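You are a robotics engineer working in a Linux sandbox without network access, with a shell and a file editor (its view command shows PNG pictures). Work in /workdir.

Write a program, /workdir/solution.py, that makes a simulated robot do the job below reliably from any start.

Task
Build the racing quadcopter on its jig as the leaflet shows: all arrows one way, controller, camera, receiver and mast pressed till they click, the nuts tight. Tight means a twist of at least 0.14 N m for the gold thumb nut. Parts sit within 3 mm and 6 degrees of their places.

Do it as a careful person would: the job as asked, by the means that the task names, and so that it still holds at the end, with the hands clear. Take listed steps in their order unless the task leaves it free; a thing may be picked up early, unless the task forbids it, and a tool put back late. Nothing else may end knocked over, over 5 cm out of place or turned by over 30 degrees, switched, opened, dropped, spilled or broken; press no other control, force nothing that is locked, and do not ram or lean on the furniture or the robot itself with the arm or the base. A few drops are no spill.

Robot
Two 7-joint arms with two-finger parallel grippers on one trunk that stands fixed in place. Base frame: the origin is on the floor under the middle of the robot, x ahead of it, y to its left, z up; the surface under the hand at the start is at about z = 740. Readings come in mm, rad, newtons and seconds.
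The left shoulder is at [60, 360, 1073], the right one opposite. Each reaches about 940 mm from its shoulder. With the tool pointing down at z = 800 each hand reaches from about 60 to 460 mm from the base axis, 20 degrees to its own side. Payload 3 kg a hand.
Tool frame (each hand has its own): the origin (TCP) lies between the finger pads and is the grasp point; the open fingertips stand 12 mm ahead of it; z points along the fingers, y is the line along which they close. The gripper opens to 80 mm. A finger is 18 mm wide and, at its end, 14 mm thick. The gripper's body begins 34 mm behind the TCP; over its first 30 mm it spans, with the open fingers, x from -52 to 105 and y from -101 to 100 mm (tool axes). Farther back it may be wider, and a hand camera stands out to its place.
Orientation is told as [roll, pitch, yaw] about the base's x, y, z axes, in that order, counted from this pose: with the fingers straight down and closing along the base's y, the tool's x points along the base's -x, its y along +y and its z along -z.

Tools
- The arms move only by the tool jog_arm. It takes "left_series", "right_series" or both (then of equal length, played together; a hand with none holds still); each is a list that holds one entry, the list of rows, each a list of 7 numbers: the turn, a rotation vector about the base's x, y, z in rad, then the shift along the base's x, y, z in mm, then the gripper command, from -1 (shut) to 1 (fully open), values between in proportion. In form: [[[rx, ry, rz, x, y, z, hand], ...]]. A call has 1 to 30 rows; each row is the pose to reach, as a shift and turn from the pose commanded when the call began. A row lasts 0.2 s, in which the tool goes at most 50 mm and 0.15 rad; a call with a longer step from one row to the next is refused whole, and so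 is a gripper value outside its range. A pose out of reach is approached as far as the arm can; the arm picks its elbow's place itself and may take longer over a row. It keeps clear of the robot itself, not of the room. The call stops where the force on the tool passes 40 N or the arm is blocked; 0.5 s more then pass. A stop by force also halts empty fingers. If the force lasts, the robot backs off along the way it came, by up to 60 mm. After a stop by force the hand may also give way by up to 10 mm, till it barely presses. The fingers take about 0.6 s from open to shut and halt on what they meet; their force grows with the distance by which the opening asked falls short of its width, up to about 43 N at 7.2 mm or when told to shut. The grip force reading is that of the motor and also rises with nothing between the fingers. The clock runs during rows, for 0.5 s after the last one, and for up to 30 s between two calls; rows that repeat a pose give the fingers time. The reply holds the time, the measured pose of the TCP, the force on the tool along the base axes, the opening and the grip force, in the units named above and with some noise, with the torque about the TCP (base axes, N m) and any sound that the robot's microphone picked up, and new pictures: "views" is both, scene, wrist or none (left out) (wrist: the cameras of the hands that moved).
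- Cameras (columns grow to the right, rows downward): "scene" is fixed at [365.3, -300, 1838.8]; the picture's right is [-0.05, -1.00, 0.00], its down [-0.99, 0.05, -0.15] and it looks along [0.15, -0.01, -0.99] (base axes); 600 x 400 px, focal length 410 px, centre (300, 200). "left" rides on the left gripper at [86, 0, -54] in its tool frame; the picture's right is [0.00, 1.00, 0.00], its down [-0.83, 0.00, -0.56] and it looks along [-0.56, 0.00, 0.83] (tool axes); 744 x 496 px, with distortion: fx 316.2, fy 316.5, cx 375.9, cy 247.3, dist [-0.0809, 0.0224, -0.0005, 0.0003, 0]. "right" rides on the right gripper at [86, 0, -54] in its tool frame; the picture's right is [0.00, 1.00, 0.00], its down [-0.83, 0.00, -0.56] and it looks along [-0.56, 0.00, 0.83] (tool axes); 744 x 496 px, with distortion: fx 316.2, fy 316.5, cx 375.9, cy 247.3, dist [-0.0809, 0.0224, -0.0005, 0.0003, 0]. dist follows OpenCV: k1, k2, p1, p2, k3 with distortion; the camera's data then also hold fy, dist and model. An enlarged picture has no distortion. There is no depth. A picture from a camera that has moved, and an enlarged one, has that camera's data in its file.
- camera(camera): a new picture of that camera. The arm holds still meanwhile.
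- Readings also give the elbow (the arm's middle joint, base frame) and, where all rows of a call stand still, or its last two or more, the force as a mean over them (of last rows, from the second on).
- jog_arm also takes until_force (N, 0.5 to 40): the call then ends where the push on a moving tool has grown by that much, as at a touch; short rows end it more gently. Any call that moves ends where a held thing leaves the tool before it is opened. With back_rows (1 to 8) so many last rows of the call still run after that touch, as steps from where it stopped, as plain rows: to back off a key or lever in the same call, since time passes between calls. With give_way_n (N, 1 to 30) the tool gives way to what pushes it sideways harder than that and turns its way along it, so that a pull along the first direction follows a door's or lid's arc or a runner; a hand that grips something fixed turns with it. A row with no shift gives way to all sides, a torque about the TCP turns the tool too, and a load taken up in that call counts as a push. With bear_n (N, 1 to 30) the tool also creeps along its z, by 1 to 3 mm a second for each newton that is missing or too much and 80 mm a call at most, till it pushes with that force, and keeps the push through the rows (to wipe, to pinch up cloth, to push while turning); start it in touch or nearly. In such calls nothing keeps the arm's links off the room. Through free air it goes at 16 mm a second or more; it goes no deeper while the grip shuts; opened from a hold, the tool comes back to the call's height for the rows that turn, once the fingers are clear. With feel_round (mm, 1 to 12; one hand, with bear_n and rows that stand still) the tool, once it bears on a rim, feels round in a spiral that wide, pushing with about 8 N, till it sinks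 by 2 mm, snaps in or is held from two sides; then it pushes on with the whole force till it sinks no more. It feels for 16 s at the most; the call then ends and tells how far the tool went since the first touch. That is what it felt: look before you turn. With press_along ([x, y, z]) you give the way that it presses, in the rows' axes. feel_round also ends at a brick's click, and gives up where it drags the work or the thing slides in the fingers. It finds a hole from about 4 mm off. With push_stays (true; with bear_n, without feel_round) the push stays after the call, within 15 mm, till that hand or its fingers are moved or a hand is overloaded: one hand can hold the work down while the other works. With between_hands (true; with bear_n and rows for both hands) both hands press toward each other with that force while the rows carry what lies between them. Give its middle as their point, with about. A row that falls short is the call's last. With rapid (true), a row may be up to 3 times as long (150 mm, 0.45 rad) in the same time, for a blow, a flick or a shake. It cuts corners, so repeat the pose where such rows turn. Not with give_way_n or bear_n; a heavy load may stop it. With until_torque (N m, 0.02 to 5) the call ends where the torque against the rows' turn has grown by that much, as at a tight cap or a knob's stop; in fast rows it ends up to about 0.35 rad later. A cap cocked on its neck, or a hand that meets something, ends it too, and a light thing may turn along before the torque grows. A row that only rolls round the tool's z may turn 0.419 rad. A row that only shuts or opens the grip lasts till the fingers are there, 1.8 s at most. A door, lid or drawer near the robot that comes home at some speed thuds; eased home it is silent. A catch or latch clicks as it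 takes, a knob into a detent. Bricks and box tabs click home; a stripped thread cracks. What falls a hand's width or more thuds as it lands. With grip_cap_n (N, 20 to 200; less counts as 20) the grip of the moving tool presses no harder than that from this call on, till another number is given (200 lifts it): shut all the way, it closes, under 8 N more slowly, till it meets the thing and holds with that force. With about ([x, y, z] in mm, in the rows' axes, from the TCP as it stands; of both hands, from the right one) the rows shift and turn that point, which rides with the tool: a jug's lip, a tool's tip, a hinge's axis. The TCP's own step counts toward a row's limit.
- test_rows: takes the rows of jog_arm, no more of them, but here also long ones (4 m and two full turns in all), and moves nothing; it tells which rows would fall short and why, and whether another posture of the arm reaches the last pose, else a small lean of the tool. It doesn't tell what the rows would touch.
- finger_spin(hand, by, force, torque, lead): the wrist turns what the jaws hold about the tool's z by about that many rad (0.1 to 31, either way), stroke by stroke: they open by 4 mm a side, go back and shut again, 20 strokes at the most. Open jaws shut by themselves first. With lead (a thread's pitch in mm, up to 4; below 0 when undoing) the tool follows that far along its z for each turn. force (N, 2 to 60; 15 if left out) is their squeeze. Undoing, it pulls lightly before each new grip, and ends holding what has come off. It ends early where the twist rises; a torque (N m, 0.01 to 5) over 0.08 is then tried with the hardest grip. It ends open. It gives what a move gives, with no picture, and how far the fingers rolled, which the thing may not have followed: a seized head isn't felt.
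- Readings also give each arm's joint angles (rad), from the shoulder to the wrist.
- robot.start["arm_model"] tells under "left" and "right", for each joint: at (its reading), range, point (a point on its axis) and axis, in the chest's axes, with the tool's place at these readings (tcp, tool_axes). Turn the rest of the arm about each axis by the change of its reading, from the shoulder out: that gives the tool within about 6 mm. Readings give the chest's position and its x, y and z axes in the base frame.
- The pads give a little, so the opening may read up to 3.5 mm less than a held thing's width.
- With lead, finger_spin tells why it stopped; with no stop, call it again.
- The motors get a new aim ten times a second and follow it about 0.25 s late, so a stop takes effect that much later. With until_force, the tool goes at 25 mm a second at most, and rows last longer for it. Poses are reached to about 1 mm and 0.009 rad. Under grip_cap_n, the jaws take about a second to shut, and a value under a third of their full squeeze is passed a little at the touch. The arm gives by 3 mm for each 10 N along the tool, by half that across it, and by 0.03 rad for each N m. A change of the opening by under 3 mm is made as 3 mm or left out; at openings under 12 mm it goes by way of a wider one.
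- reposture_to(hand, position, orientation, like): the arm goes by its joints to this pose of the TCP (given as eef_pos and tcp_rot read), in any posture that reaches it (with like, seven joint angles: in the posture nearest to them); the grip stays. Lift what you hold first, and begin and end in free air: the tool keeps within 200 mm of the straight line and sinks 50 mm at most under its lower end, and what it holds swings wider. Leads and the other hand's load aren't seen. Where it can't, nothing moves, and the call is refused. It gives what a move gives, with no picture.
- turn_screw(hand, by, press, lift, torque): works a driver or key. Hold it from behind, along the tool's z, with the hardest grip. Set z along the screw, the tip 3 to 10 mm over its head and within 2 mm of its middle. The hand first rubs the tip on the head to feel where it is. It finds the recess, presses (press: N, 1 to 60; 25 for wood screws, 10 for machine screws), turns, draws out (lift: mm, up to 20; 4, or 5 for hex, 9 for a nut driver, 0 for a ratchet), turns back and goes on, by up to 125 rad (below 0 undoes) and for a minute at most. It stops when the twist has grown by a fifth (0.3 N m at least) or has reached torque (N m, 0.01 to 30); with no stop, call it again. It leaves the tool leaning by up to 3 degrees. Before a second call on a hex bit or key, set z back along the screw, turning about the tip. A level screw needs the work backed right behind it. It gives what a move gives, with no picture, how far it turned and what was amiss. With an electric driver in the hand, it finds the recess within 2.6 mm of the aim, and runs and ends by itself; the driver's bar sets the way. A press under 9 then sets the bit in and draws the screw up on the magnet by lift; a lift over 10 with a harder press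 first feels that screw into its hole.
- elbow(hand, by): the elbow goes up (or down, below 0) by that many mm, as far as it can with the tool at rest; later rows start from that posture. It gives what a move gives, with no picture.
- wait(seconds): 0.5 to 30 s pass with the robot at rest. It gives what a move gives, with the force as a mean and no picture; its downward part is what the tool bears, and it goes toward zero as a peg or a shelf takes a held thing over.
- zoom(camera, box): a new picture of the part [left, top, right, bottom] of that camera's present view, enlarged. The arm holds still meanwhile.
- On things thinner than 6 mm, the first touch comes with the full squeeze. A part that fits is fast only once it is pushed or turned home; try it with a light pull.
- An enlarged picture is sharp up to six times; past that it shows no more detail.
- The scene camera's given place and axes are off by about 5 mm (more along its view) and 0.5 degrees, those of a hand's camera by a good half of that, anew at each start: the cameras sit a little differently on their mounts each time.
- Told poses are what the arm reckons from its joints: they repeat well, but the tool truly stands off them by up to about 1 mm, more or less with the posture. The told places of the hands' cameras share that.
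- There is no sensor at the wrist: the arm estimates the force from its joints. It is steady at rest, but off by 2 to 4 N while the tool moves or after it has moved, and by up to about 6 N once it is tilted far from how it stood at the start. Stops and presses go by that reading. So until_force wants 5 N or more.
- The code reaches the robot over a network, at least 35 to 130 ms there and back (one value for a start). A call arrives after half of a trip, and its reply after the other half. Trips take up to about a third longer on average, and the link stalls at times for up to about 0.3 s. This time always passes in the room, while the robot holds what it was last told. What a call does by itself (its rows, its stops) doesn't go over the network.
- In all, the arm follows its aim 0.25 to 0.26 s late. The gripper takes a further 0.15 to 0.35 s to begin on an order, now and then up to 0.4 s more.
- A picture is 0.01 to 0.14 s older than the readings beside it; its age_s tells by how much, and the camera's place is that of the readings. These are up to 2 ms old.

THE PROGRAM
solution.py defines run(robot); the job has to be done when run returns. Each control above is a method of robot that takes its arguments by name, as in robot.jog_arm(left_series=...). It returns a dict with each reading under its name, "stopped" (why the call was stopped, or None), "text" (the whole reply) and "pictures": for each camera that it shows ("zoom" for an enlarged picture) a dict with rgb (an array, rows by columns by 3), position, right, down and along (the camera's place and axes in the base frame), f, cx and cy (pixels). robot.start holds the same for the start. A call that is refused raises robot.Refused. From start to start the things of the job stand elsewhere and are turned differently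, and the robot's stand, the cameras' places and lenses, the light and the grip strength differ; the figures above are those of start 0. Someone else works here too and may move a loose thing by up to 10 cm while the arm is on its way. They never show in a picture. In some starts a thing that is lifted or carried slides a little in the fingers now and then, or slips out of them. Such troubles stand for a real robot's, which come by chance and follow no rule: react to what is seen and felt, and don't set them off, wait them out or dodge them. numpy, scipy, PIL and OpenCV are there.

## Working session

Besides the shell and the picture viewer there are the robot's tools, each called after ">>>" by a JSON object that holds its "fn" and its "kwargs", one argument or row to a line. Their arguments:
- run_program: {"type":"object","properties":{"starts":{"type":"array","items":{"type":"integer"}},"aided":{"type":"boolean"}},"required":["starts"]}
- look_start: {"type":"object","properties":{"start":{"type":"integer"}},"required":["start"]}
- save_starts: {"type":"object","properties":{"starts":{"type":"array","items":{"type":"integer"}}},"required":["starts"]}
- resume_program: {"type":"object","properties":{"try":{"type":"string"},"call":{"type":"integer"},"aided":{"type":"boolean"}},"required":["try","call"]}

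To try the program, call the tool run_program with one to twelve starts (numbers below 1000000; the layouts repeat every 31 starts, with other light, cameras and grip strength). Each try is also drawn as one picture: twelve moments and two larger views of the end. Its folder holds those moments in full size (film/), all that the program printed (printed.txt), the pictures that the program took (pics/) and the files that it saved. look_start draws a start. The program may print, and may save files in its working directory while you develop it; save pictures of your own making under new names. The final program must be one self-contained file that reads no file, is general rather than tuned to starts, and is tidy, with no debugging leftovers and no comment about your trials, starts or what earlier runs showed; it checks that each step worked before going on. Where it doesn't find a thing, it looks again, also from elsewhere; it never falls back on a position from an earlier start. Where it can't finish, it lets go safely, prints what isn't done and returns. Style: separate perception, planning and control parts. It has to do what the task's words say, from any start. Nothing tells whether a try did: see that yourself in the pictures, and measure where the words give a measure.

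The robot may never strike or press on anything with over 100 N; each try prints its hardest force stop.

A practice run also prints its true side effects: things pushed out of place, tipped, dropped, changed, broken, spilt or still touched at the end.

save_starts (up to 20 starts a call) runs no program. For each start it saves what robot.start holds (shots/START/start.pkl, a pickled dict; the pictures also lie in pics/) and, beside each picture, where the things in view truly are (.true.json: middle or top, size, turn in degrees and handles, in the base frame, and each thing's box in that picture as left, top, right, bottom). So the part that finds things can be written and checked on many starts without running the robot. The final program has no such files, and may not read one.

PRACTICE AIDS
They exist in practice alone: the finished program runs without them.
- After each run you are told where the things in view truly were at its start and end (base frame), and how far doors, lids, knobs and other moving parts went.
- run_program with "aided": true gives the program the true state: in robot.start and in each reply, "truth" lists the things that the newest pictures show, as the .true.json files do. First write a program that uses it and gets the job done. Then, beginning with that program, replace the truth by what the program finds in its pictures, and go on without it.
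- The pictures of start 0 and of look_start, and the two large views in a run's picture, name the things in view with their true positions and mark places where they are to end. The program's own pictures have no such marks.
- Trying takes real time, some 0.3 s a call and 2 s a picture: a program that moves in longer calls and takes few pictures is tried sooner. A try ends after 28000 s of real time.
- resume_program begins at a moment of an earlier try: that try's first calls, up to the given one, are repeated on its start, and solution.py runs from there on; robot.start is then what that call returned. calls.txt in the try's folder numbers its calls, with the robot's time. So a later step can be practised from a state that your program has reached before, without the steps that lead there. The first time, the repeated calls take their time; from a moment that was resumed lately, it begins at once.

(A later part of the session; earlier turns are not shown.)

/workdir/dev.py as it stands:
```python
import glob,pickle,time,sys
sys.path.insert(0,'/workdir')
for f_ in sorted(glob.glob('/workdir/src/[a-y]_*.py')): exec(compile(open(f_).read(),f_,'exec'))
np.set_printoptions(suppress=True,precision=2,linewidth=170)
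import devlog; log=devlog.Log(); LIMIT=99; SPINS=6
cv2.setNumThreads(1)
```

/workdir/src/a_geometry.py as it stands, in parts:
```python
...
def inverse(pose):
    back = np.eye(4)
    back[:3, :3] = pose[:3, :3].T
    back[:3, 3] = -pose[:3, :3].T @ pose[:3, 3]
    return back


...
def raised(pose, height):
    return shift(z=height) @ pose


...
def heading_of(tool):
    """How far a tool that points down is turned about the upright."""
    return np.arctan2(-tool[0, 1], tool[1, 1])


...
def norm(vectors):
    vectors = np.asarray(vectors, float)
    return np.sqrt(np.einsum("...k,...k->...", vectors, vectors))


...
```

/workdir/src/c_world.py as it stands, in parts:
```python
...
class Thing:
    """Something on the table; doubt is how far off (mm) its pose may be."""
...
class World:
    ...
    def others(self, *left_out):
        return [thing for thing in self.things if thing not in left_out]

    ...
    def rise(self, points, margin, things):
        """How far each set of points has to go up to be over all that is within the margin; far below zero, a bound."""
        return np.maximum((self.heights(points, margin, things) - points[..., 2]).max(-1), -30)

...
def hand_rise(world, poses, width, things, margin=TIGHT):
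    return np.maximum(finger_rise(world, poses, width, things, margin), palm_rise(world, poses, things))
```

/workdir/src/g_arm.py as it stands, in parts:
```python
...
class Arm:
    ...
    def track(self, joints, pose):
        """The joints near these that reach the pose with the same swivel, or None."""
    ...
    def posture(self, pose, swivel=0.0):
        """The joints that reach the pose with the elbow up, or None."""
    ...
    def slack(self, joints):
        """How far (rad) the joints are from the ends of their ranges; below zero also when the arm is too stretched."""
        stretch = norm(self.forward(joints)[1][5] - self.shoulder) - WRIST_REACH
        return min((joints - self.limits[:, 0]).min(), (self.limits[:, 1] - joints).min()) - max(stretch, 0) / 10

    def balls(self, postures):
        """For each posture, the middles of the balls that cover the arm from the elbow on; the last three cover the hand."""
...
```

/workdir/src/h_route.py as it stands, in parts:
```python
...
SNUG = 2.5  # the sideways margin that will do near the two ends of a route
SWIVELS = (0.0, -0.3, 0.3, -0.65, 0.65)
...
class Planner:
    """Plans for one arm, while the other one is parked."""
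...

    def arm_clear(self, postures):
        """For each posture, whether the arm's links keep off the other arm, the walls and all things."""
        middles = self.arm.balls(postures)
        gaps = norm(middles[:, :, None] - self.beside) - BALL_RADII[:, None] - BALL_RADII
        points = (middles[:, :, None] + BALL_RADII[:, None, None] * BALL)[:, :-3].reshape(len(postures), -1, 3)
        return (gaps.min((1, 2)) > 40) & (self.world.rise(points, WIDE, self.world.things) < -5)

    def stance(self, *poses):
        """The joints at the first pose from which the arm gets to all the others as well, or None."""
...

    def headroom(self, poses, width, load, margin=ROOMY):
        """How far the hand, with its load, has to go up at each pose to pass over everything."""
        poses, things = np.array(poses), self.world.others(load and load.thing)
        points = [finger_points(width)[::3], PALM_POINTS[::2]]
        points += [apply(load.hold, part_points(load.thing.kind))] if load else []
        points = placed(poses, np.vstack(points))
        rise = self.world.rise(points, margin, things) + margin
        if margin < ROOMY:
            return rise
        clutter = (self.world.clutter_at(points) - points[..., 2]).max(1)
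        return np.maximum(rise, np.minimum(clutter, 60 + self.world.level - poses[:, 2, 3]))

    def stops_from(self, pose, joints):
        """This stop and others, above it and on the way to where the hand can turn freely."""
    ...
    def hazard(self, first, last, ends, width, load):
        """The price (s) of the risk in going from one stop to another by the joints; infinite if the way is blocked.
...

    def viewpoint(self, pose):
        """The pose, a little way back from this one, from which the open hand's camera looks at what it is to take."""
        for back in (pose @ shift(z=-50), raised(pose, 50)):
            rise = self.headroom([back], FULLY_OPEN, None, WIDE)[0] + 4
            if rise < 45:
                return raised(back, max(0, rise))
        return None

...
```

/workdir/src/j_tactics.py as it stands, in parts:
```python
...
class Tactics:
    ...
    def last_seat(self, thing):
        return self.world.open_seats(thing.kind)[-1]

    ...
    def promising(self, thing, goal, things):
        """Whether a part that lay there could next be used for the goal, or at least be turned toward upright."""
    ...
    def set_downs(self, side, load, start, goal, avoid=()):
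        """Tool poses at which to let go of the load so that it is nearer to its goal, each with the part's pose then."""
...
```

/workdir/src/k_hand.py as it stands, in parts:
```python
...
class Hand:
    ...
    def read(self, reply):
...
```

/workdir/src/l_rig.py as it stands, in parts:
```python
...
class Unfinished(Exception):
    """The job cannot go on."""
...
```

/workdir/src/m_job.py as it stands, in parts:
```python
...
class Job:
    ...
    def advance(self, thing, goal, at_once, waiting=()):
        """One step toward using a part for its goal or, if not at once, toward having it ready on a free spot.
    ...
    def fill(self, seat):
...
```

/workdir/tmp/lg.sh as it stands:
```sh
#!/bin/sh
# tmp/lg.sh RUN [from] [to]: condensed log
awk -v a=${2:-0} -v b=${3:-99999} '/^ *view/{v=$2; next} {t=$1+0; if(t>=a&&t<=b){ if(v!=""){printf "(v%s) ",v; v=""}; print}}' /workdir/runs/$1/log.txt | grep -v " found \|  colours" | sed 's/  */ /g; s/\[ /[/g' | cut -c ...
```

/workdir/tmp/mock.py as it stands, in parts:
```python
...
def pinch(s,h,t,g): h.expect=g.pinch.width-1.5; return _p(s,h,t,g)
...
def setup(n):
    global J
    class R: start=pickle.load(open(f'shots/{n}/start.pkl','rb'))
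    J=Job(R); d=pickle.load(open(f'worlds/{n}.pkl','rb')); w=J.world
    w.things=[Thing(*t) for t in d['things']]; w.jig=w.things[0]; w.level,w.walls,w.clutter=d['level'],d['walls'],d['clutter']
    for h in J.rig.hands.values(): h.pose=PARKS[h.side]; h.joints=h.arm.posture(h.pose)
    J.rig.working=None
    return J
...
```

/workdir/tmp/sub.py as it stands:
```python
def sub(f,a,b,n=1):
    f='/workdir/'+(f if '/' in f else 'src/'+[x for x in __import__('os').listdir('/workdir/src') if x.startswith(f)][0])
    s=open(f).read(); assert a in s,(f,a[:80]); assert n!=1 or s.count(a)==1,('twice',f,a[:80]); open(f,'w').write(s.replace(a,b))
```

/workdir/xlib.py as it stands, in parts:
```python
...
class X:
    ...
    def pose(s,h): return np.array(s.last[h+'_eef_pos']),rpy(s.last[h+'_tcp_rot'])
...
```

```bash
cd /workdir; cat > tmp/d2.py <<'EOF'
import sys; A=sys.argv[1:]; sys.argv=sys.argv[:1]; __name__='x'
exec(open('/workdir/tmp/mock.py').read())
_r=Planner.route
def route(s,start,joints,poses,width,load):
    r=_r(s,start,joints,poses,width,load)
    if r is None:
        last=s.stance(*poses); print('NO ROUTE',joints,last,'lean',np.arcsin(poses[0][2,0])/DEG,'head',heading_of(poses[0])/DEG)
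        if last is not None:
            print(' head',s.headroom([start,poses[0]],width,load,SNUG),s.arm_clear(np.array([joints,last])))
            st=s.stops_from(poses[0],last); print(' stops',[(x.pose[:3,3].round(),s.headroom([x.pose],width,load,SNUG)[0].round(),s.arm_clear(x.joints[None])[0],s.hazard(x,st[0],(start,poses[0]),width,load)) for x in st[1:]])
    return r
Planner.route=route
for n in map(int,A):
    setup(n)
    try:
        for seat in SEATS: J.fill(seat)
    except Unfinished as e: print(e)
EOF
export OMP_NUM_THREADS=1; (python3 tmp/d2.py 12 5 > tmp/m1.txt 2>&1 &); python3 tmp/d2.py 9 23 | sed 's/np.float[0-9]*//g; s/np.True_/T/g; s/np.False_/F/g; s/array//g'; cat tmp/m1.txt | sed 's/np.float[0-9]*//g; s/np.True_/T/g; s/np.False_/F/g; s/array//g'
```

```text
NO ROUTE [ 0.17  0.78  0.    1.7  -0.77  1.27 -0.6 ] [-0.51  1.23  0.65  0.93 -0.71  0.81 -3.46] lean 17.736853855794706 head -158.70992335903333
 head [-27.5  -23.88] [ True  True]
 stops [(([ 895., -499.,  898.]), (-28.0), T, 0.0), (([ 895., -499.,  973.]), (-28.0), T, 0.0), (([ 741., -375.,  853.]), (-25.0), T, inf), (([ 741., -375.,  898.]), (-28.0), T, inf), (([ 741., -375.,  973.]), (-28.0), T, inf), (([ 741., -375., 1073.]), (-28.0), T, inf), (([ 510., -190.,  853.]), (-19.0), T, inf), (([ 510., -190.,  898.]), (-28.0), T, inf), (([ 510., -190.,  973.]), (-28.0), T, inf), (([ 510., -190., 1073.]), (-28.0), T, inf)]
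   ! travel right no route [ 646. -379.  798.] [ 895. -499.  853.]
   ! IK fail right [ 675.69 -410.06  787.9 ]
search nut
NO ROUTE [ 0.07  0.45  0.    2.28 -1.32  0.7  -0.64] [-0.51  1.23  0.65  0.93 -0.46  0.94 -3.47] lean 14.681335350201962 head -163.8501914913591
 head [-27.5  -24.55] [ True  True]
 stops [(([ 874., -478.,  887.]), (-28.0), T, 0.0), (([ 874., -478.,  962.]), (-28.0), T, 0.0), (([ 728., -363.,  842.]), (2.0), T, inf), (([ 728., -363.,  887.]), (-28.0), T, inf), (([ 728., -363.,  962.]), (-28.0), T, inf), (([ 728., -363., 1062.]), (-28.0), T, inf), (([ 510., -190.,  842.]), (-19.0), T, inf), (([ 510., -190.,  887.]), (-28.0), T, inf), (([ 510., -190.,  962.]), (-28.0), T, inf), (([ 510., -190., 1062.]), (-28.0), T, inf)]
   ! travel right no route [ 572. -387.  797.] [ 874. -478.  842.]
NO ROUTE [-0.56  0.3   0.65  2.63 -0.61  0.32 -3.44] [ 0.64  0.39 -0.3   2.6   0.61  0.2   1.96] lean -6.066426623274835e-21 head -125.6698824458695
 head [-27.5 -11.5] [ True  True]
 stops []
   ! travel right no route [ 465. -272.  805.] [ 465. -272.  765.]
NO ROUTE [-0.71  0.13  0.65  2.91 -0.51  0.15 -3.5 ] [ 0.64  0.32 -0.3   2.79  1.1   0.1   1.6 ] lean -0.006345529398509066 head -134.00478284256138
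 head [-27.5  -8.8] [ True  True]
 stops [(([ 436., -276.,  763.]), (-4.0), T, 12.0)]
   ! travel right no route [ 386. -333.  803.] [ 386. -333.  763.]
NO ROUTE [-0.71  0.13  0.65  2.91 -0.51  0.15 -3.5 ] [ 0.65  0.33 -0.3   2.77  1.01  0.11  1.7 ] lean -0.006345529398509066 head -134.00478284256138
 head [-27.5  -8.8] [ True  True]
 stops []
   ! travel right no route [ 386. -333.  803.] [ 397. -322.  763.]
NO ROUTE [-0.49 -0.56  0.    2.81 -0.    0.89 -0.49] [ 1.44  1.25 -0.3   0.98 -0.81  1.05 -1.14] lean 54.99999999991817 head -169.27043587467847
 head [-27.5 -27.5] [ True  True]
 stops [(([ 414., -345.,  833.]), (-28.0), F, inf), (([ 414., -345.,  908.]), (-28.0), F, inf), (([ 414., -345., 1008.]), (-28.0), F, inf), (([ 452., -131.,  788.]), (-20.0), T, inf), (([ 452., -131.,  833.]), (-28.0), T, inf), (([ 452., -131.,  908.]), (-28.0), T, inf), (([ 452., -131., 1008.]), (-28.0), F, inf), (([510., 190., 788.]), (-26.0), T, inf), (([510., 190., 833.]), (-28.0), T, inf), (([510., 190., 908.]), (-28.0), T, inf), (([ 510.,  190., 1008.]), (-28.0), T, inf)]
   ! travel left no route [ 360.  520. 1000.] [ 414. -345.  788.]
```

```bash
cd /workdir; python3 - <<'EOF'
import sys; sys.path.insert(0,'tmp'); from sub import sub
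s=open('src/h_route.py').read()
a=s.index("    def arm_clear("); b=s.index("    def headroom(")
s=s[:a]+'''    def arm_clear(self, postures, margin=WIDE):
        """For each posture, whether the arm's links keep off the other arm, the walls and all things."""
        middles = self.arm.balls(postures)
        gaps = norm(middles[:, :, None] - self.beside) - BALL_RADII[:, None] - BALL_RADII
        points = (middles[:, :, None] + BALL_RADII[:, None, None] * BALL)[:, :-3].reshape(len(postures), -1, 3)
        return (gaps.min((1, 2)) > 35 + 2 * margin) & (self.world.rise(points, margin, self.world.things) < -margin)

    def stances(self, *poses):
        """The postures at the first pose from which the arm gets to all the others as well."""
        for swivel in SWIVELS if max(map(self.arm.stretch, poses)) < WRIST_REACH else ():
            postures = []
            for pose in poses:
                joints = self.arm.track(postures[-1], pose) if postures else self.arm.posture(pose, swivel)
                if joints is None or self.arm.slack(joints) < 0.12:
                    break
                postures.append(joints)
            else:
                if self.arm_clear(np.array(postures), ROOMY).all():
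                    yield postures[0]

    def reaches(self, *poses):
        return next(self.stances(*poses), None) is not None

'''+s[b:]
a=s.index("    def route("); b=s.index("    def viewpoint(")
s=s[:a]+'''    def quickest(self, stops, width, load):
        """The quickest safe way from the first of these stops to the last, by any of the others; or None."""
        postures, checked = np.array([stop.joints for stop in stops]), set()
        times = 1.0 + 1.3 * np.abs(postures[:, None] - postures).max(-1)
        times[:, ~self.arm_clear(postures) | (self.headroom([stop.pose for stop in stops], width, load, SNUG) > -2)] = np.inf
        while True:
            before, path = dijkstra(times, indices=0, return_predecessors=True)[1], [len(stops) - 1]
            while path[0] > 0:
                path.insert(0, before[path[0]])
            if path[0] < 0:
                return None
            step = next((step for step in zip(path, path[1:]) if step not in checked), None)
            if step is None:
                return [stops[index] for index in path[1:]]
            times[step] += self.hazard(stops[step[0]], stops[step[1]], (stops[0].pose, stops[-1].pose), width, load)
            checked.add(step)

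    def route(self, start, joints, poses, width, load):
        """The stops on the way to the first of the poses, in a stance that suits them all; or None."""
        tracked = self.arm.track(joints, start)
        outward = self.stops_from(start, joints if tracked is None or np.abs(tracked - joints).max() > 0.3 else tracked)
        stances = sorted(self.stances(*poses), key=lambda last: 4 * abs(last[2]) + np.abs(last - joints).max())
        ways = (self.quickest(outward + self.stops_from(poses[0], last)[::-1], width, load) for last in stances[:3])
        return next(filter(None, ways), None)

'''+s[b:]
open('src/h_route.py','w').write(s)
EOF
sed -i 's/last=s.stance(\*poses)/last=next(s.stances(*poses),None)/' tmp/d2.py
export OMP_NUM_THREADS=1; (python3 tmp/mock.py 12 5 17 > tmp/m1.txt 2>&1 &); python3 tmp/mock.py 9 23; python3 tmp/wmap.py 11; cat tmp/m1.txt; cat tmp/d1.py
```

```text
== 9
   ! travel right no route [ 646. -379.  798.] [ 895. -499.  853.]
   ! IK fail right [ 675.69 -410.06  787.9 ]
   FAILED search nut 18
   topplat:r> nut:r>-15 orangea:r49 orangea:r55 HOE(camera,114,32,696) bottomp:r> orangea:r>15 powerbo:r~ receive:r>49 camera:r>-15 standof:r> standof:r>-26 sim 735 cpu 25
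== 23
   ! travel right no route [ 572. -387.  797.] [ 874. -478.  842.]
   nut:r>49!695 standof:l>40!704 whitear:r40 whitear:r40 HOE(camera,114,26,701) orangea:r> powerbo:r> receive:r>15 camera:r> camera:r>-26 standof:l> standof:l> nut:r>15 mast:l>-15 sim 823 cpu 24
== 12
   topplat:r> orangea:r>40 whitear:r> camera:r>-26 standof:l>-26 standof:l>28 mast:l> sim 673 cpu 14
== 5
   topplat:r> deckpla:r> bottomp:l> powerbo:r> receive:r~ camera:r> camera:r>49 standof:l> standof:r>-26 nut:r>-15 mast:l>-34 sim 745 cpu 17
== 17
   whitear:r>-15 powerbo:r~28 receive:r~55 camera:l>-26 standof:l>-15 topplat:l> mast:l>-26 sim 682 cpu 13
import sys; sys.argv=sys.argv[:1]; __name__='x'
exec(open('/workdir/tmp/mock.py').read())
def reason(P,pose):
    q=P.arm.posture(pose)
    if q is None: return 'ik'
    if P.arm.slack(q)<.17: return 'slack'+str(q.round(2))
    if not P.arm_clear(q):
        m,r=P.arm.balls(q); pts=(m[:,None]+r[:,None,None]*BALL)[:-3]
        return 'clear'+str([(k,round(P.world.rise(p,WIDE,P.world.things))) for k,p in enumerate(pts) if P.world.rise(p,WIDE,P.world.things)>-5])+str(q.round(2))
    return 'ok'
if __name__=='x':
  for n,kind in ((3,'nut'),(9,'camera'),(11,'power board')):
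    J=setup(n); w=J.world; T=J.tactics
    t=max(w.loose(kind),key=lambda t:t.middle[0]); print(n,t.middle,w.walls[0][1],[(x.kind,x.low,x.high,x.doubt) for x in w.things if x.kind=='leaflet'][1:])
    hoe=Thing(HOES[0],np.eye(4),0.); pinch=PINCHES[hoe.kind][-1]
    loads=[(round(lean/DEG),load_of(hoe,pose,pinch)) for pose,lean,_ in pinch_poses(hoe.pose,pinch)]
    side=T.nearest_side(t); P=T.planners[side]
    for lean,l in loads:
        if is_hoe(l) and lean==55:
            S=strokes(w,l,t,P.arm.shoulder,w.fixed())
            for s in S[:5]: print('  ',side,lean,s.start[:3,3],round(heading_of(s.start)/DEG),round(np.arcsin(s.start[2,0])/DEG),round(P.arm.stretch(s.start)),round(norm(s.pull)),[reason(P,p) for p in (s.start,raised(s.start,40),shift(*s.pull)@s.start)])
```

View /workdir/tmp/o.png

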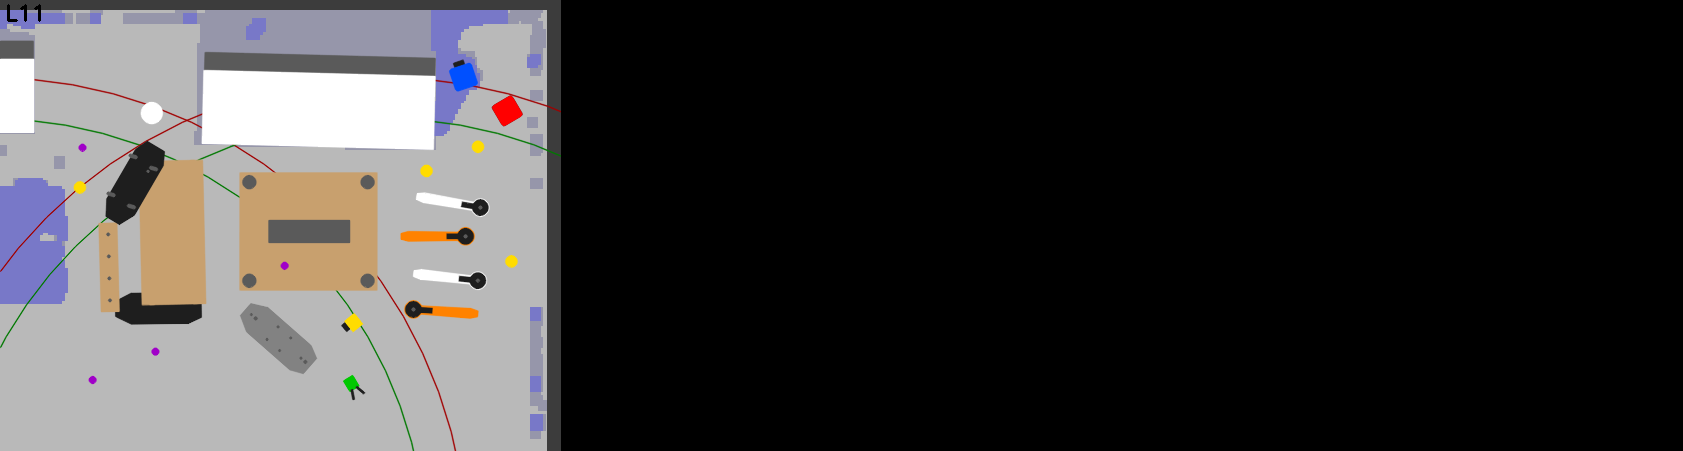

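```bash
cd /workdir; python3 - <<'EOF'
import sys; sys.path.insert(0,'tmp'); from sub import sub
sub('j_','''    def set_downs(self, side, load, start, goal, avoid=()):
        """Tool poses at which to let go of the load so that it is nearer to its goal, each with the part's pose then."""''','''    def set_downs(self, side, load, start, goal, avoid=(), picky=True):
        """Tool poses at which to let go of the load, each with the part's pose then; if picky, one nearer to its goal."""''')
sub('j_',"and self.promising(Thing(thing.kind, frame @ release.rest, 2.0), goal, later))","and (not picky or self.promising(Thing(thing.kind, frame @ release.rest, 2.0), goal, later)))")
sub('j_','''    def direct_moves(''','''    def ways_to_be_rid_of(self, side, load, start, goal, avoid):
        """Set-downs that bring the load nearer to its goal, then any others, and last the place that it came from."""
        for picky in (True, False):
            yield from itertools.islice(self.set_downs(side, load, start, goal, avoid, picky), 4)
        tool = load.thing.pose @ inverse(load.hold)
        rise = max(0.0, hand_rise(self.world, tool[None], load.pinch.width, self.world.others(load.thing))[0])
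        if rise < 6:
            yield raised(tool, rise), load.thing.pose

    def direct_moves(''')
sub('m_',"in self.tactics.set_downs(","in self.tactics.ways_to_be_rid_of(")
sub('m_','''            self.advance(thing, self.tactics.last_seat(thing), False)
''','''            with contextlib.suppress(OutOfReach):
                self.advance(thing, self.tactics.last_seat(thing), False)
''')
sub('m_','raise Unfinished(f"the {thing.kind} cannot be reached")','raise OutOfReach(f"the {thing.kind} cannot be reached")')
sub('l_','''class Rig:''','''class OutOfReach(Unfinished):
    """There is no way to take a part, for now."""


class Rig:''')
EOF
printf "exec(open('/workdir/dev.py').read())\nSPINS=0\n" > solution.py; export OMP_NUM_THREADS=1; python3 tmp/mock.py 4
```

```text
== 4
   standof:r> topplat:r> deckpla:l> powerbo:r>15 camera:r>49 standof:l> standof:l>-15 standof:l>15 nut:r>28 nut:r>-15 mast:l> sim 745 cpu 17
```

>>> {"fn": "run_program", "kwargs": {
  "starts": [62,63,64,65,66,67,69,72],
  "aided": true
}}

```text
start 62: the program ran to its end; ended at 886 s after 738 calls; force stops 1, the hardest at 40 N; side effects: none; picture: runs/020_start62/film.png
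truly, at the start (base frame, mm): bottom plate middle [865.0, 10.0, 773.0], turned 122.0 degrees; orange motor arm middle [596.0, -559.0, 757.0], turned -65.0 degrees; orange motor arm middle [382.0, -407.0, 757.0], turned -124.0 degrees; white motor arm middle [409.0, -530.0, 757.0], turned -24.0 degrees; white motor arm middle [699.0, -591.0, 757.0], turned -85.0 degrees; grey deck plate middle [447.0, -219.0, 751.0], turned -172.0 degrees; blue power board middle [828.0, -591.0, 744.0], turned 133.0 degrees; purple standoff middle [801.0, -192.0, 755.0], turned -158.0 degrees; purple standoff middle [438.0, -151.0, 755.0], turned -21.0 degrees; purple standoff middle [390.0, 27.0, 755.0], turned 102.0 degrees; purple standoff middle [500.0, 17.0, 755.0], turned 179.0 degrees; top plate middle [466.0, -50.0, 755.0], turned 0.0 degrees; red flight controller middle [480.0, -612.0, 745.0], turned -83.0 degrees; yellow nose camera middle [644.0, -673.0, 749.0], turned 120.0 degrees; green tail receiver middle [514.0, -682.0, 748.0], turned 31.0 degrees; white compass mast middle [706.0, 87.0, 762.0], turned 77.0 degrees
truly, at the end (base frame, mm): bottom plate middle [650.0, -322.0, 784.0], turned -90.0 degrees; orange motor arm middle [704.0, -392.0, 778.0], turned -45.0 degrees; orange motor arm middle [596.0, -392.0, 778.0], turned -135.0 degrees; white motor arm middle [597.0, -247.0, 778.0], turned 134.0 degrees; white motor arm middle [705.0, -248.0, 778.0], turned 44.0 degrees; grey deck plate middle [650.0, -323.0, 777.0], turned -90.0 degrees; blue power board middle [650.0, -316.0, 774.0], turned -90.0 degrees; purple standoff middle [628.0, -360.0, 784.0], turned 22.0 degrees; purple standoff middle [628.0, -280.0, 784.0], turned 68.0 degrees; purple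 standoff middle [672.0, -280.0, 784.0], turned 86.0 degrees; top plate middle [650.0, -323.0, 805.0], turned -90.0 degrees; red flight controller middle [650.0, -321.0, 784.0], turned -90.0 degrees; yellow nose camera middle [650.0, -386.0, 781.0], turned -90.0 degrees; green tail receiver middle [650.0, -253.0, 777.0], turned -90.0 degrees; white compass mast middle [650.0, -320.0, 824.0], turned -64.0 degrees; gold thumb nut middle [672.0, -360.0, 813.0], turned 94.0 degrees
114 not there bottom plate [435. 110. 766.]
393 dropped controller [ 563. -524.  808.]
818 dropped nut [ 773. -683.  904.]

start 63: the program ran to its end; ended at 935 s after 769 calls; force stops 0; side effects: none; picture: runs/020_start63/film.png
truly, at the start (base frame, mm): bottom plate middle [825.0, 179.0, 770.0], turned 144.0 degrees; orange motor arm middle [359.0, -214.0, 757.0], turned -55.0 degrees; orange motor arm middle [464.0, -323.0, 757.0], turned -80.0 degrees; white motor arm middle [561.0, -378.0, 757.0], turned -90.0 degrees; white motor arm middle [661.0, -405.0, 757.0], turned 32.0 degrees; grey deck plate middle [578.0, -121.0, 757.0], turned 81.0 degrees; blue power board middle [401.0, -439.0, 744.0], turned -81.0 degrees; purple standoff middle [664.0, -33.0, 761.0], turned -117.0 degrees; purple standoff middle [599.0, 277.0, 755.0], turned -172.0 degrees; purple standoff middle [466.0, -28.0, 755.0], turned -2.0 degrees; purple standoff middle [773.0, 25.0, 755.0], turned 172.0 degrees; top plate middle [435.0, 260.0, 746.0], turned 129.0 degrees; red flight controller middle [796.0, -397.0, 745.0], turned -171.0 degrees; yellow nose camera middle [652.0, -489.0, 749.0], turned -28.0 degrees; green tail receiver middle [761.0, -289.0, 748.0], turned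 29.0 degrees; white compass mast middle [703.0, 280.0, 762.0], turned 96.0 degrees
truly, at the end (base frame, mm): bottom plate middle [650.0, -123.0, 784.0], turned -90.0 degrees; orange motor arm middle [596.0, -192.0, 778.0], turned -135.0 degrees; orange motor arm middle [704.0, -192.0, 778.0], turned -45.0 degrees; white motor arm middle [704.0, -48.0, 778.0], turned 45.0 degrees; white motor arm middle [596.0, -48.0, 778.0], turned 135.0 degrees; grey deck plate middle [650.0, -122.0, 777.0], turned -90.0 degrees; blue power board middle [650.0, -116.0, 774.0], turned -90.0 degrees; purple standoff middle [672.0, -80.0, 784.0], turned -68.0 degrees; purple standoff middle [628.0, -80.0, 784.0], turned -169.0 degrees; purple standoff middle [628.0, -159.0, 784.0], turned 67.0 degrees; top plate middle [651.0, -122.0, 805.0], turned -90.0 degrees; red flight controller middle [650.0, -120.0, 784.0], turned -90.0 degrees; green tail receiver middle [650.0, -53.0, 777.0], turned -90.0 degrees; white compass mast middle [651.0, -120.0, 824.0], turned 90.0 degrees; gold thumb nut middle [672.0, -160.0, 813.0], turned 112.0 degrees; gold thumb nut middle [628.0, -80.0, 813.0], turned -67.0 degrees

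start 64: the program ran to its end; ended at 951 s after 782 calls; force stops 1, the hardest at 40 N; side effects: none; picture: runs/020_start64/film.png
truly, at the start (base frame, mm): bottom plate middle [745.0, 18.0, 781.0], turned -90.0 degrees; orange motor arm middle [426.0, -169.0, 757.0], turned -72.0 degrees; orange motor arm middle [496.0, -457.0, 757.0], turned 94.0 degrees; white motor arm middle [555.0, -448.0, 757.0], turned -91.0 degrees; white motor arm middle [745.0, -483.0, 757.0], turned -87.0 degrees; grey deck plate middle [516.0, 82.0, 759.0], turned -180.0 degrees; blue power board middle [916.0, -490.0, 744.0], turned -67.0 degrees; purple standoff middle [747.0, 143.0, 755.0], turned 77.0 degrees; purple standoff middle [351.0, -177.0, 755.0], turned 100.0 degrees; purple standoff middle [489.0, -33.0, 755.0], turned -43.0 degrees; purple standoff middle [676.0, -82.0, 755.0], turned 86.0 degrees; top plate middle [650.0, 18.0, 761.0], turned -90.0 degrees; red flight controller middle [637.0, -459.0, 745.0], turned 106.0 degrees; yellow nose camera middle [673.0, -564.0, 749.0], turned 10.0 degrees; green tail receiver middle [351.0, -344.0, 748.0], turned 111.0 degrees; white compass mast middle [848.0, 129.0, 762.0], turned -22.0 degrees
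truly, at the end (base frame, mm): bottom plate middle [650.0, -223.0, 784.0], turned -90.0 degrees; orange motor arm middle [704.0, -291.0, 778.0], turned -44.0 degrees; orange motor arm middle [595.0, -290.0, 778.0], turned -137.0 degrees; white motor arm middle [596.0, -148.0, 778.0], turned 135.0 degrees; white motor arm middle [704.0, -148.0, 778.0], turned 45.0 degrees; grey deck plate middle [650.0, -222.0, 777.0], turned -90.0 degrees; blue power board middle [649.0, -215.0, 774.0], turned -90.0 degrees; purple standoff middle [628.0, -181.0, 784.0], turned 25.0 degrees; purple standoff middle [672.0, -180.0, 784.0], turned 112.0 degrees; purple standoff middle [628.0, -260.0, 784.0], turned 170.0 degrees; purple standoff middle [672.0, -260.0, 784.0], turned 44.0 degrees; top plate middle [650.0, -223.0, 805.0], turned -90.0 degrees; red flight controller middle [649.0, -220.0, 784.0], turned -90.0 degrees; yellow nose camera middle [650.0, -285.0, 781.0], turned -90.0 degrees; green tail receiver middle [650.0, -152.0, 777.0], turned -90.0 degrees; white compass mast middle [848.0, 129.0, 762.0], turned -22.0 degrees
220 dropped orange arm [ 540. -154.  824.]
341 dropped white arm [ 558. -448.  878.]
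Stopped: the nut cannot be reached. Not fitted: nut, nut, mast.

start 65: the program ran to its end; ended at 617 s after 545 calls; force stops 0; side effects: none; picture: runs/020_start65/film.png
truly, at the start (base frame, mm): bottom plate middle [740.0, 97.0, 781.0], turned -99.0 degrees; orange motor arm middle [719.0, -382.0, 757.0], turned 82.0 degrees; orange motor arm middle [594.0, -390.0, 757.0], turned -66.0 degrees; white motor arm middle [726.0, -267.0, 757.0], turned -173.0 degrees; white motor arm middle [430.0, -363.0, 757.0], turned 49.0 degrees; grey deck plate middle [430.0, 96.0, 751.0], turned 107.0 degrees; blue power board middle [461.0, -477.0, 744.0], turned 71.0 degrees; purple standoff middle [505.0, -41.0, 755.0], turned -50.0 degrees; purple standoff middle [842.0, 271.0, 755.0], turned -135.0 degrees; purple standoff middle [713.0, -167.0, 761.0], turned 45.0 degrees; purple standoff middle [430.0, 287.0, 755.0], turned -129.0 degrees; top plate middle [466.0, -153.0, 749.0], turned -172.0 degrees; red flight controller middle [822.0, -391.0, 745.0], turned 92.0 degrees; yellow nose camera middle [415.0, -244.0, 749.0], turned -47.0 degrees; green tail receiver middle [717.0, -483.0, 748.0], turned 168.0 degrees; white compass mast middle [784.0, 241.0, 762.0], turned -154.0 degrees
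truly, at the end (base frame, mm): bottom plate middle [650.0, -122.0, 784.0], turned -90.0 degrees; orange motor arm middle [709.0, -375.0, 757.0], turned -45.0 degrees; orange motor arm middle [570.0, -375.0, 757.0], turned -45.0 degrees; white motor arm middle [726.0, -267.0, 757.0], turned -173.0 degrees; white motor arm middle [430.0, -363.0, 757.0], turned 49.0 degrees; grey deck plate middle [430.0, 96.0, 751.0], turned 107.0 degrees; blue power board middle [461.0, -477.0, 744.0], turned 71.0 degrees; purple standoff middle [524.0, -39.0, 746.0], turned -94.0 degrees; purple standoff middle [842.0, 271.0, 755.0], turned -135.0 degrees; purple standoff middle [713.0, -167.0, 761.0], turned 45.0 degrees; purple standoff middle [430.0, 287.0, 755.0], turned -129.0 degrees; top plate middle [415.0, -116.0, 746.0], turned -172.0 degrees; red flight controller middle [822.0, -391.0, 745.0], turned 92.0 degrees; yellow nose camera middle [415.0, -244.0, 749.0], turned -47.0 degrees; green tail receiver middle [717.0, -483.0, 748.0], turned 168.0 degrees; white compass mast middle [784.0, 241.0, 762.0], turned -154.0 degrees
93 refused right [ 731. -327. 1050.] [ 657. -371.  777.]
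187 dropped bottom plate [555. -17. 808.]
271 slid too far orange arm
294 slid too far orange arm
319 slid too far orange arm
344 slid too far orange arm
369 slid too far orange arm
393 slid too far orange arm
420 slid too far orange arm
447 slid too far orange arm
471 slid too far orange arm
496 slid too far orange arm
522 slid too far orange arm
549 slid too far orange arm
578 slid too far orange arm
602 slid too far orange arm
Stopped: the orange arm does not go onto its place. Not fitted: orange arm, orange arm, white arm, white arm, deck plate, power board, controller, receiver, camera, standoff, standoff, standoff, standoff, top plate, nut, nut, nut, nut, mast.

start 66: the program ran to its end; ended at 944 s after 791 calls; force stops 0; side effects: none; picture: runs/020_start66/film.png
truly, at the start (base frame, mm): bottom plate middle [478.0, -3.0, 766.0], turned -88.0 degrees; orange motor arm middle [651.0, -376.0, 757.0], turned -89.0 degrees; orange motor arm middle [360.0, -248.0, 757.0], turned -45.0 degrees; white motor arm middle [838.0, -435.0, 757.0], turned -87.0 degrees; white motor arm middle [742.0, -364.0, 757.0], turned -60.0 degrees; grey deck plate middle [515.0, 198.0, 761.0], turned -166.0 degrees; blue power board middle [370.0, -402.0, 744.0], turned -13.0 degrees; purple standoff middle [673.0, 287.0, 755.0], turned -105.0 degrees; purple standoff middle [832.0, 198.0, 755.0], turned 99.0 degrees; purple standoff middle [781.0, 207.0, 755.0], turned 43.0 degrees; purple standoff middle [616.0, -141.0, 761.0], turned -114.0 degrees; top plate middle [669.0, 60.0, 760.0], turned 83.0 degrees; red flight controller middle [588.0, -332.0, 745.0], turned -179.0 degrees; yellow nose camera middle [435.0, -503.0, 749.0], turned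 149.0 degrees; green tail receiver middle [483.0, -438.0, 748.0], turned -106.0 degrees; white compass mast middle [738.0, 268.0, 762.0], turned -112.0 degrees
truly, at the end (base frame, mm): bottom plate middle [650.0, -123.0, 784.0], turned -90.0 degrees; orange motor arm middle [705.0, -192.0, 778.0], turned -45.0 degrees; orange motor arm middle [597.0, -192.0, 778.0], turned -135.0 degrees; white motor arm middle [596.0, -48.0, 778.0], turned 135.0 degrees; white motor arm middle [704.0, -48.0, 778.0], turned 45.0 degrees; grey deck plate middle [650.0, -122.0, 777.0], turned -90.0 degrees; blue power board middle [650.0, -116.0, 774.0], turned -90.0 degrees; purple standoff middle [629.0, -80.0, 784.0], turned 168.0 degrees; purple standoff middle [673.0, -80.0, 784.0], turned 143.0 degrees; purple standoff middle [629.0, -161.0, 784.0], turned -23.0 degrees; top plate middle [651.0, -123.0, 805.0], turned -90.0 degrees; red flight controller middle [650.0, -120.0, 784.0], turned -90.0 degrees; yellow nose camera middle [650.0, -185.0, 781.0], turned -90.0 degrees; green tail receiver middle [650.0, -53.0, 777.0], turned -90.0 degrees; white compass mast middle [651.0, -121.0, 824.0], turned -107.0 degrees; gold thumb nut middle [672.0, -80.0, 813.0], turned 149.0 degrees

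start 67: the program ran to its end; ended at 1027 s after 873 calls; force stops 0; side effects: none; picture: runs/020_start67/film.png
truly, at the start (base frame, mm): bottom plate middle [759.0, 110.0, 781.0], turned -87.0 degrees; orange motor arm middle [818.0, -416.0, 757.0], turned -11.0 degrees; orange motor arm middle [361.0, -232.0, 757.0], turned -104.0 degrees; white motor arm middle [598.0, -356.0, 757.0], turned -104.0 degrees; white motor arm middle [691.0, -322.0, 757.0], turned -115.0 degrees; grey deck plate middle [586.0, 39.0, 765.0], turned -59.0 degrees; blue power board middle [579.0, -479.0, 744.0], turned -176.0 degrees; purple standoff middle [566.0, 288.0, 755.0], turned 31.0 degrees; purple standoff middle [769.0, 225.0, 755.0], turned 170.0 degrees; purple standoff middle [411.0, 96.0, 755.0], turned -177.0 degrees; purple standoff middle [383.0, -72.0, 755.0], turned -3.0 degrees; top plate middle [511.0, -153.0, 750.0], turned 34.0 degrees; red flight controller middle [693.0, -446.0, 745.0], turned -56.0 degrees; yellow nose camera middle [459.0, -336.0, 749.0], turned -79.0 degrees; green tail receiver middle [428.0, -469.0, 748.0], turned 23.0 degrees; white compass mast middle [893.0, 301.0, 762.0], turned -37.0 degrees
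truly, at the end (base frame, mm): bottom plate middle [650.0, -122.0, 784.0], turned -90.0 degrees; orange motor arm middle [705.0, -191.0, 778.0], turned -44.0 degrees; orange motor arm middle [596.0, -192.0, 778.0], turned -135.0 degrees; white motor arm middle [596.0, -48.0, 778.0], turned 135.0 degrees; white motor arm middle [704.0, -48.0, 778.0], turned 45.0 degrees; grey deck plate middle [650.0, -122.0, 777.0], turned -90.0 degrees; blue power board middle [650.0, -116.0, 774.0], turned -90.0 degrees; purple standoff middle [628.0, -80.0, 784.0], turned -37.0 degrees; purple standoff middle [672.0, -80.0, 784.0], turned -161.0 degrees; purple standoff middle [628.0, -160.0, 784.0], turned -125.0 degrees; top plate middle [649.0, -122.0, 805.0], turned -90.0 degrees; red flight controller middle [650.0, -120.0, 784.0], turned -90.0 degrees; green tail receiver middle [650.0, -53.0, 777.0], turned -90.0 degrees; white compass mast middle [649.0, -120.0, 824.0], turned -122.0 degrees; gold thumb nut middle [672.0, -160.0, 813.0], turned -68.0 degrees; gold thumb nut middle [672.0, -80.0, 813.0], turned -12.0 degrees
803 no entry nut 7.7
811 no entry nut 7.7
819 no entry nut 7.7
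828 no entry nut 8.2
834 no entry nut 8.1
867 no entry nut 8.2
875 no entry nut 8.2

start 69: the program ran to its end; ended at 852 s after 722 calls; force stops 0; side effects: none; picture: runs/020_start69/film.png
truly, at the start (base frame, mm): bottom plate middle [733.0, 102.0, 781.0], turned -103.0 degrees; orange motor arm middle [645.0, -350.0, 757.0], turned -90.0 degrees; orange motor arm middle [542.0, -450.0, 757.0], turned 139.0 degrees; white motor arm middle [447.0, -227.0, 757.0], turned 93.0 degrees; white motor arm middle [695.0, -317.0, 757.0], turned 87.0 degrees; grey deck plate middle [454.0, 219.0, 751.0], turned -63.0 degrees; blue power board middle [901.0, -459.0, 744.0], turned 127.0 degrees; purple standoff middle [451.0, 73.0, 755.0], turned -19.0 degrees; purple standoff middle [504.0, -8.0, 755.0], turned 147.0 degrees; purple standoff middle [606.0, -63.0, 761.0], turned 104.0 degrees; purple standoff middle [512.0, -101.0, 755.0], turned 46.0 degrees; top plate middle [617.0, 82.0, 761.0], turned 105.0 degrees; red flight controller middle [781.0, -305.0, 745.0], turned -119.0 degrees; yellow nose camera middle [712.0, -474.0, 749.0], turned -162.0 degrees; green tail receiver middle [386.0, -277.0, 748.0], turned -92.0 degrees; white compass mast middle [863.0, 201.0, 762.0], turned -96.0 degrees
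truly, at the end (base frame, mm): bottom plate middle [650.0, -122.0, 784.0], turned -90.0 degrees; orange motor arm middle [705.0, -191.0, 778.0], turned -45.0 degrees; orange motor arm middle [597.0, -192.0, 778.0], turned -135.0 degrees; white motor arm middle [597.0, -47.0, 778.0], turned 134.0 degrees; white motor arm middle [705.0, -48.0, 778.0], turned 45.0 degrees; grey deck plate middle [650.0, -122.0, 777.0], turned -90.0 degrees; blue power board middle [650.0, -115.0, 774.0], turned -90.0 degrees; purple standoff middle [628.0, -80.0, 784.0], turned -96.0 degrees; purple standoff middle [672.0, -79.0, 784.0], turned 156.0 degrees; purple standoff middle [629.0, -160.0, 784.0], turned 82.0 degrees; top plate middle [651.0, -123.0, 805.0], turned -90.0 degrees; red flight controller middle [650.0, -120.0, 784.0], turned -89.0 degrees; green tail receiver middle [650.0, -53.0, 777.0], turned -90.0 degrees; white compass mast middle [651.0, -120.0, 824.0], turned -102.0 degrees; gold thumb nut middle [628.0, -160.0, 813.0], turned 67.0 degrees; gold thumb nut middle [628.0, -80.0, 813.0], turned -113.0 degrees

start 72: the program ran to its end; ended at 940 s after 759 calls; force stops 0; side effects: none; picture: runs/020_start72/film.png
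truly, at the start (base frame, mm): bottom plate middle [457.0, 97.0, 779.0], turned -99.0 degrees; orange motor arm middle [708.0, -297.0, 757.0], turned -9.0 degrees; orange motor arm middle [528.0, -359.0, 757.0], turned -88.0 degrees; white motor arm middle [608.0, -340.0, 757.0], turned -90.0 degrees; white motor arm middle [421.0, -323.0, 757.0], turned -120.0 degrees; grey deck plate middle [430.0, -91.0, 751.0], turned 122.0 degrees; blue power board middle [785.0, -199.0, 744.0], turned 59.0 degrees; purple standoff middle [657.0, -41.0, 761.0], turned -111.0 degrees; purple standoff middle [726.0, 248.0, 749.0], turned 2.0 degrees; purple standoff middle [636.0, 243.0, 761.0], turned 8.0 degrees; purple standoff middle [616.0, -79.0, 761.0], turned 146.0 degrees; top plate middle [853.0, 219.0, 752.0], turned -111.0 degrees; red flight controller middle [772.0, -400.0, 745.0], turned 3.0 degrees; yellow nose camera middle [417.0, -217.0, 749.0], turned -120.0 degrees; green tail receiver middle [468.0, -434.0, 748.0], turned -172.0 degrees; white compass mast middle [428.0, 250.0, 762.0], turned 43.0 degrees
truly, at the end (base frame, mm): bottom plate middle [650.0, -122.0, 784.0], turned -90.0 degrees; orange motor arm middle [705.0, -191.0, 778.0], turned -44.0 degrees; orange motor arm middle [597.0, -192.0, 778.0], turned -135.0 degrees; white motor arm middle [704.0, -48.0, 778.0], turned 45.0 degrees; white motor arm middle [596.0, -48.0, 778.0], turned 135.0 degrees; grey deck plate middle [650.0, -122.0, 777.0], turned -90.0 degrees; blue power board middle [650.0, -115.0, 774.0], turned -90.0 degrees; purple standoff middle [629.0, -159.0, 784.0], turned -22.0 degrees; purple standoff middle [628.0, -80.0, 784.0], turned 94.0 degrees; purple standoff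 middle [672.0, -80.0, 784.0], turned 23.0 degrees; purple standoff middle [672.0, -160.0, 784.0], turned 136.0 degrees; top plate middle [651.0, -122.0, 805.0], turned -90.0 degrees; red flight controller middle [650.0, -120.0, 784.0], turned -90.0 degrees; green tail receiver middle [650.0, -52.0, 777.0], turned -89.0 degrees; white compass mast middle [651.0, -119.0, 824.0], turned 39.0 degrees; gold thumb nut middle [672.0, -80.0, 813.0], turned 96.0 degrees
```

```bash
cd /workdir; tmp/lg.sh 020_start65 60 300
```

```text
(v13) 63.6 tidy nut [942. -420. 746.]
 63.6 blocked nut [942. -420. 746.] []
(v14) 71.3 close orange arm 0.93 0.91 0.2
 71.3 inspect orange arm 0.91 [0.7 0.22 0.08 -0.02 0. -0.01]
 72.8 take orange arm right direct [96 0 17] 3.05 [725.59 -330.6 766.22] 40 97 598
 77.3 gripped 26.7 27.8
(v15) 79.2 held orange arm 0.85 [0.02 -0.06 0.18 -0.09 -0.15 -0.16] 0.86 [-0.06 -0.02 0.26 -0.26 -0.16 -0.32]
(v16) 85.0 held orange arm 0.93 [-0.28 0.13 0.18 -0.23 -0.03 -0.2 ] 0.94 [-0.32 0.14 0.2 -0.38 0.07 -0.36]
 85.0 stroke nut [942. -420. 746.] [-74. 5. 0.] 26 699
 92.7 refused right [731. -327. 1050.] [657. -371. 777.]
(v17) 107.2 held orange arm 0.92 [0.29 -0.09 -0.11 0.01 0.1 -0.05] 0.92 [0.31 -0.09 -0.13 0.01 0.1 -0.06]
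 107.2 set down orange arm [754.4 -379.61 740.2 ] 40 -171
 112.5 find again nut [930. -420. 746.]
(v18) 119.4 stock gone [] missing ['nut']
 119.4 tidy nut [938. -421. 746.]
 119.4 blocked nut [938. -421. 746.] []
(v19) 126.2 close orange arm 0.87 0.87 0.1
 126.2 inspect orange arm 0.87 [0.29 -0.26 -0.14 0. 0.06 -0.01]
 127.6 take orange arm right direct [96 0 17] 3.4 [658.54 -370.89 766.33] -34 24 454
 132.3 gripped 26.7 27.8
(v20) 134.4 held orange arm 0.71 [-0.58 -0.31 -0.09 0.28 -0.21 -0.01] 0.74 [-1.16 -0.53 0.37 0.29 -0.35 0.27]
(v21) 139.1 held orange arm 0.7 [-0.22 -0.01 0.1 0.01 0.01 -0.11] 0.72 [-0.7 -0.11 0.44 -0.21 -0.29 0.31]
 139.1 stroke nut [938. -421. 746.] [-72. 18. 0.] 21 702
(v22) 151.0 held orange arm 0.51 [-1.09 -0.53 -0.26 0.33 -0.53 0.44] 0.7 [-2.34 -0.45 -2.24 0.29 -2.14 0.37]
 151.0 set down orange arm [727.9 -382.56 740.2 ] -34 14
 156.3 find again nut [866. -404. 746.]
(v24) 166.7 stock gone [] missing ['nut']
(v25) 176.3 close bottom plate 0.87 0.36 0.5
 176.3 inspect bottom plate 0.87 [0.99 1.19 1.64 -0.16 0.54 -0.14]
 178.1 take bottom plate left relay [9. 0. 2.] 0.53 [739.75 90.72 766.97] 0 80 649
 182.8 gripped 57.4 58
(v26) 184.8 held bottom plate 0.89 [-0.13 -0.05 0.04 -0.23 0.03 0.05] 0.89 [-0.14 -0.05 0.05 -0.24 0.03 0.05]
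 187.0 dropped bottom plate [555. -17. 808.]
 187.0 find again bottom plate [555. -17. 740.]
(v28) 194.6 stock gone ['standoff', 'standoff'] missing ['bottom plate', 'standoff']
(v29) 203.4 close bottom plate 0.89 0.33 16.9
 203.4 inspect bottom plate 0.89 [-0.57 0.11 1.2 0.52 0.08 0.13]
 206.6 take bottom plate right relay [40 0 42] 2.0 [509.34 -57.59 797.05] 0 4 437
 211.8 gripped 48.1 49
(v30) 213.7 held bottom plate 0.9 [-0.57 0.15 -0.15 0.19 -0.17 -0.28] 0.91 [-0.52 0.15 -0.21 0.19 -0.14 -0.28]
(v31) 218.1 held bottom plate 0.93 [0.06 -0.01 -0.05 -0.11 0.07 -0.01] 0.93 [0.08 -0.01 -0.08 -0.1 0.09 -0.01]
 218.1 set down bottom plate [367.1 -19.18 740.2 ] 6 154
(v32) 226.7 close bottom plate 0.92 0.92 0.2
 226.7 inspect bottom plate 0.92 [-0.12 -0.79 -0.12 -0.01 -0.02 0.18]
 226.7 close deck plate 0.89 0.89 0.2
 228.2 take bottom plate right direct [0. 0. 2.] 0.37 [366.98 -19.97 752.51] 0 155 387
 234.3 gripped 57.4 58
(v33) 236.2 held bottom plate 0.89 [-0.72 -0.02 0.52 -0.1 0.13 -0.2 ] 0.89 [-0.74 -0.02 0.59 -0.14 0.1 -0.2 ]
(v34) 242.1 held bottom plate 0.89 [0.01 0.03 0.09 0.01 -0.09 -0.02] 0.89 [0.01 0.03 0.1 0.01 -0.09 -0.02]
 242.1 build 0.94 [0.6 0.42 -0.6 -0.09 -0.01 -0.02]
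 247.0 down [0.32 0.09 0.07 -0.15 -0.02 0.21] [-1.7 -2.9 5.3]
(v35) 250.4 build 0.9 [0.59 0.45 -0.6 -0.1 0. -0.04]
 250.4 seated? bottom plate 0.89 [0.03 0.08 0.03 -0.03 -0.03 0.25]
 250.4 SEATED bottom plate
(v36) 256.3 close orange arm 0.89 0.88 0.1
 256.3 inspect orange arm 0.88 [0.02 -1.07 -0.07 0. 0.01 -0.52]
 257.5 take orange arm right direct [46. 0. 2.] 0.36 [683.78 -370.72 753.5 ] 0 -16 548
 262.3 gripped 14.5 15.4
(v37) 264.2 held orange arm 0.84 [-0.36 0.14 0.58 -0.14 0.22 -0.22] 0.85 [-0.45 0.15 0.66 -0.21 0.21 -0.2 ]
(v38) 270.6 held orange arm 0.85 [0.09 -0.02 -0.05 -0.1 0.02 0.07] 0.85 [0.1 -0.02 -0.05 -0.2 0.02 0.09]
 270.6 build 0.85 [0.69 -0.21 -0.41 -0.07 -0. 0. ]
 270.6 slid too far orange arm
(v39) 274.0 held orange arm 0.84 [-0.11 -0.05 0.11 0.02 -0.01 0.03] 0.84 [-0.14 -0.05 0.13 0.01 -0.02 0.03]
 274.0 set down orange arm [677.23 -343.39 740.2 ] 0 135
(v40) 283.1 close orange arm 0.79 0.77 0.2
 283.1 inspect orange arm 0.77 [0.5 -0.07 0.28 0.01 0.01 -0.1 ]
 284.5 take orange arm right direct [46. 0. 2.] 0.36 [594.64 -391.01 753.5 ] 0 113 461
 289.1 gripped 14.5 15.4
(v41) 291.1 held orange arm 0.86 [-0.29 0.12 0.31 -0.03 0.01 -0.2 ] 0.87 [-0.35 0.13 0.36 -0.04 0.01 -0.2 ]
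(v42) 294.5 held orange arm 0.83 [0.06 0.03 -0.06 -0.09 -0.01 0.03] 0.83 [0.07 0.04 -0.07 -0.2 -0.01 0.05]
 294.5 build 0.85 [1.11 -0.1 -0.54 -0.04 -0.07 -0.07]
 294.5 slid too far orange arm
(v43) 298.1 held orange arm 0.84 [-0.11 -0.04 0.1 0.03 -0.04 0.02] 0.84 [-0.14 -0.04 0.12 0.06 -0.05 0.02]
 298.1 set down orange arm [537.28 -343.34 740.2 ] 0 135
```

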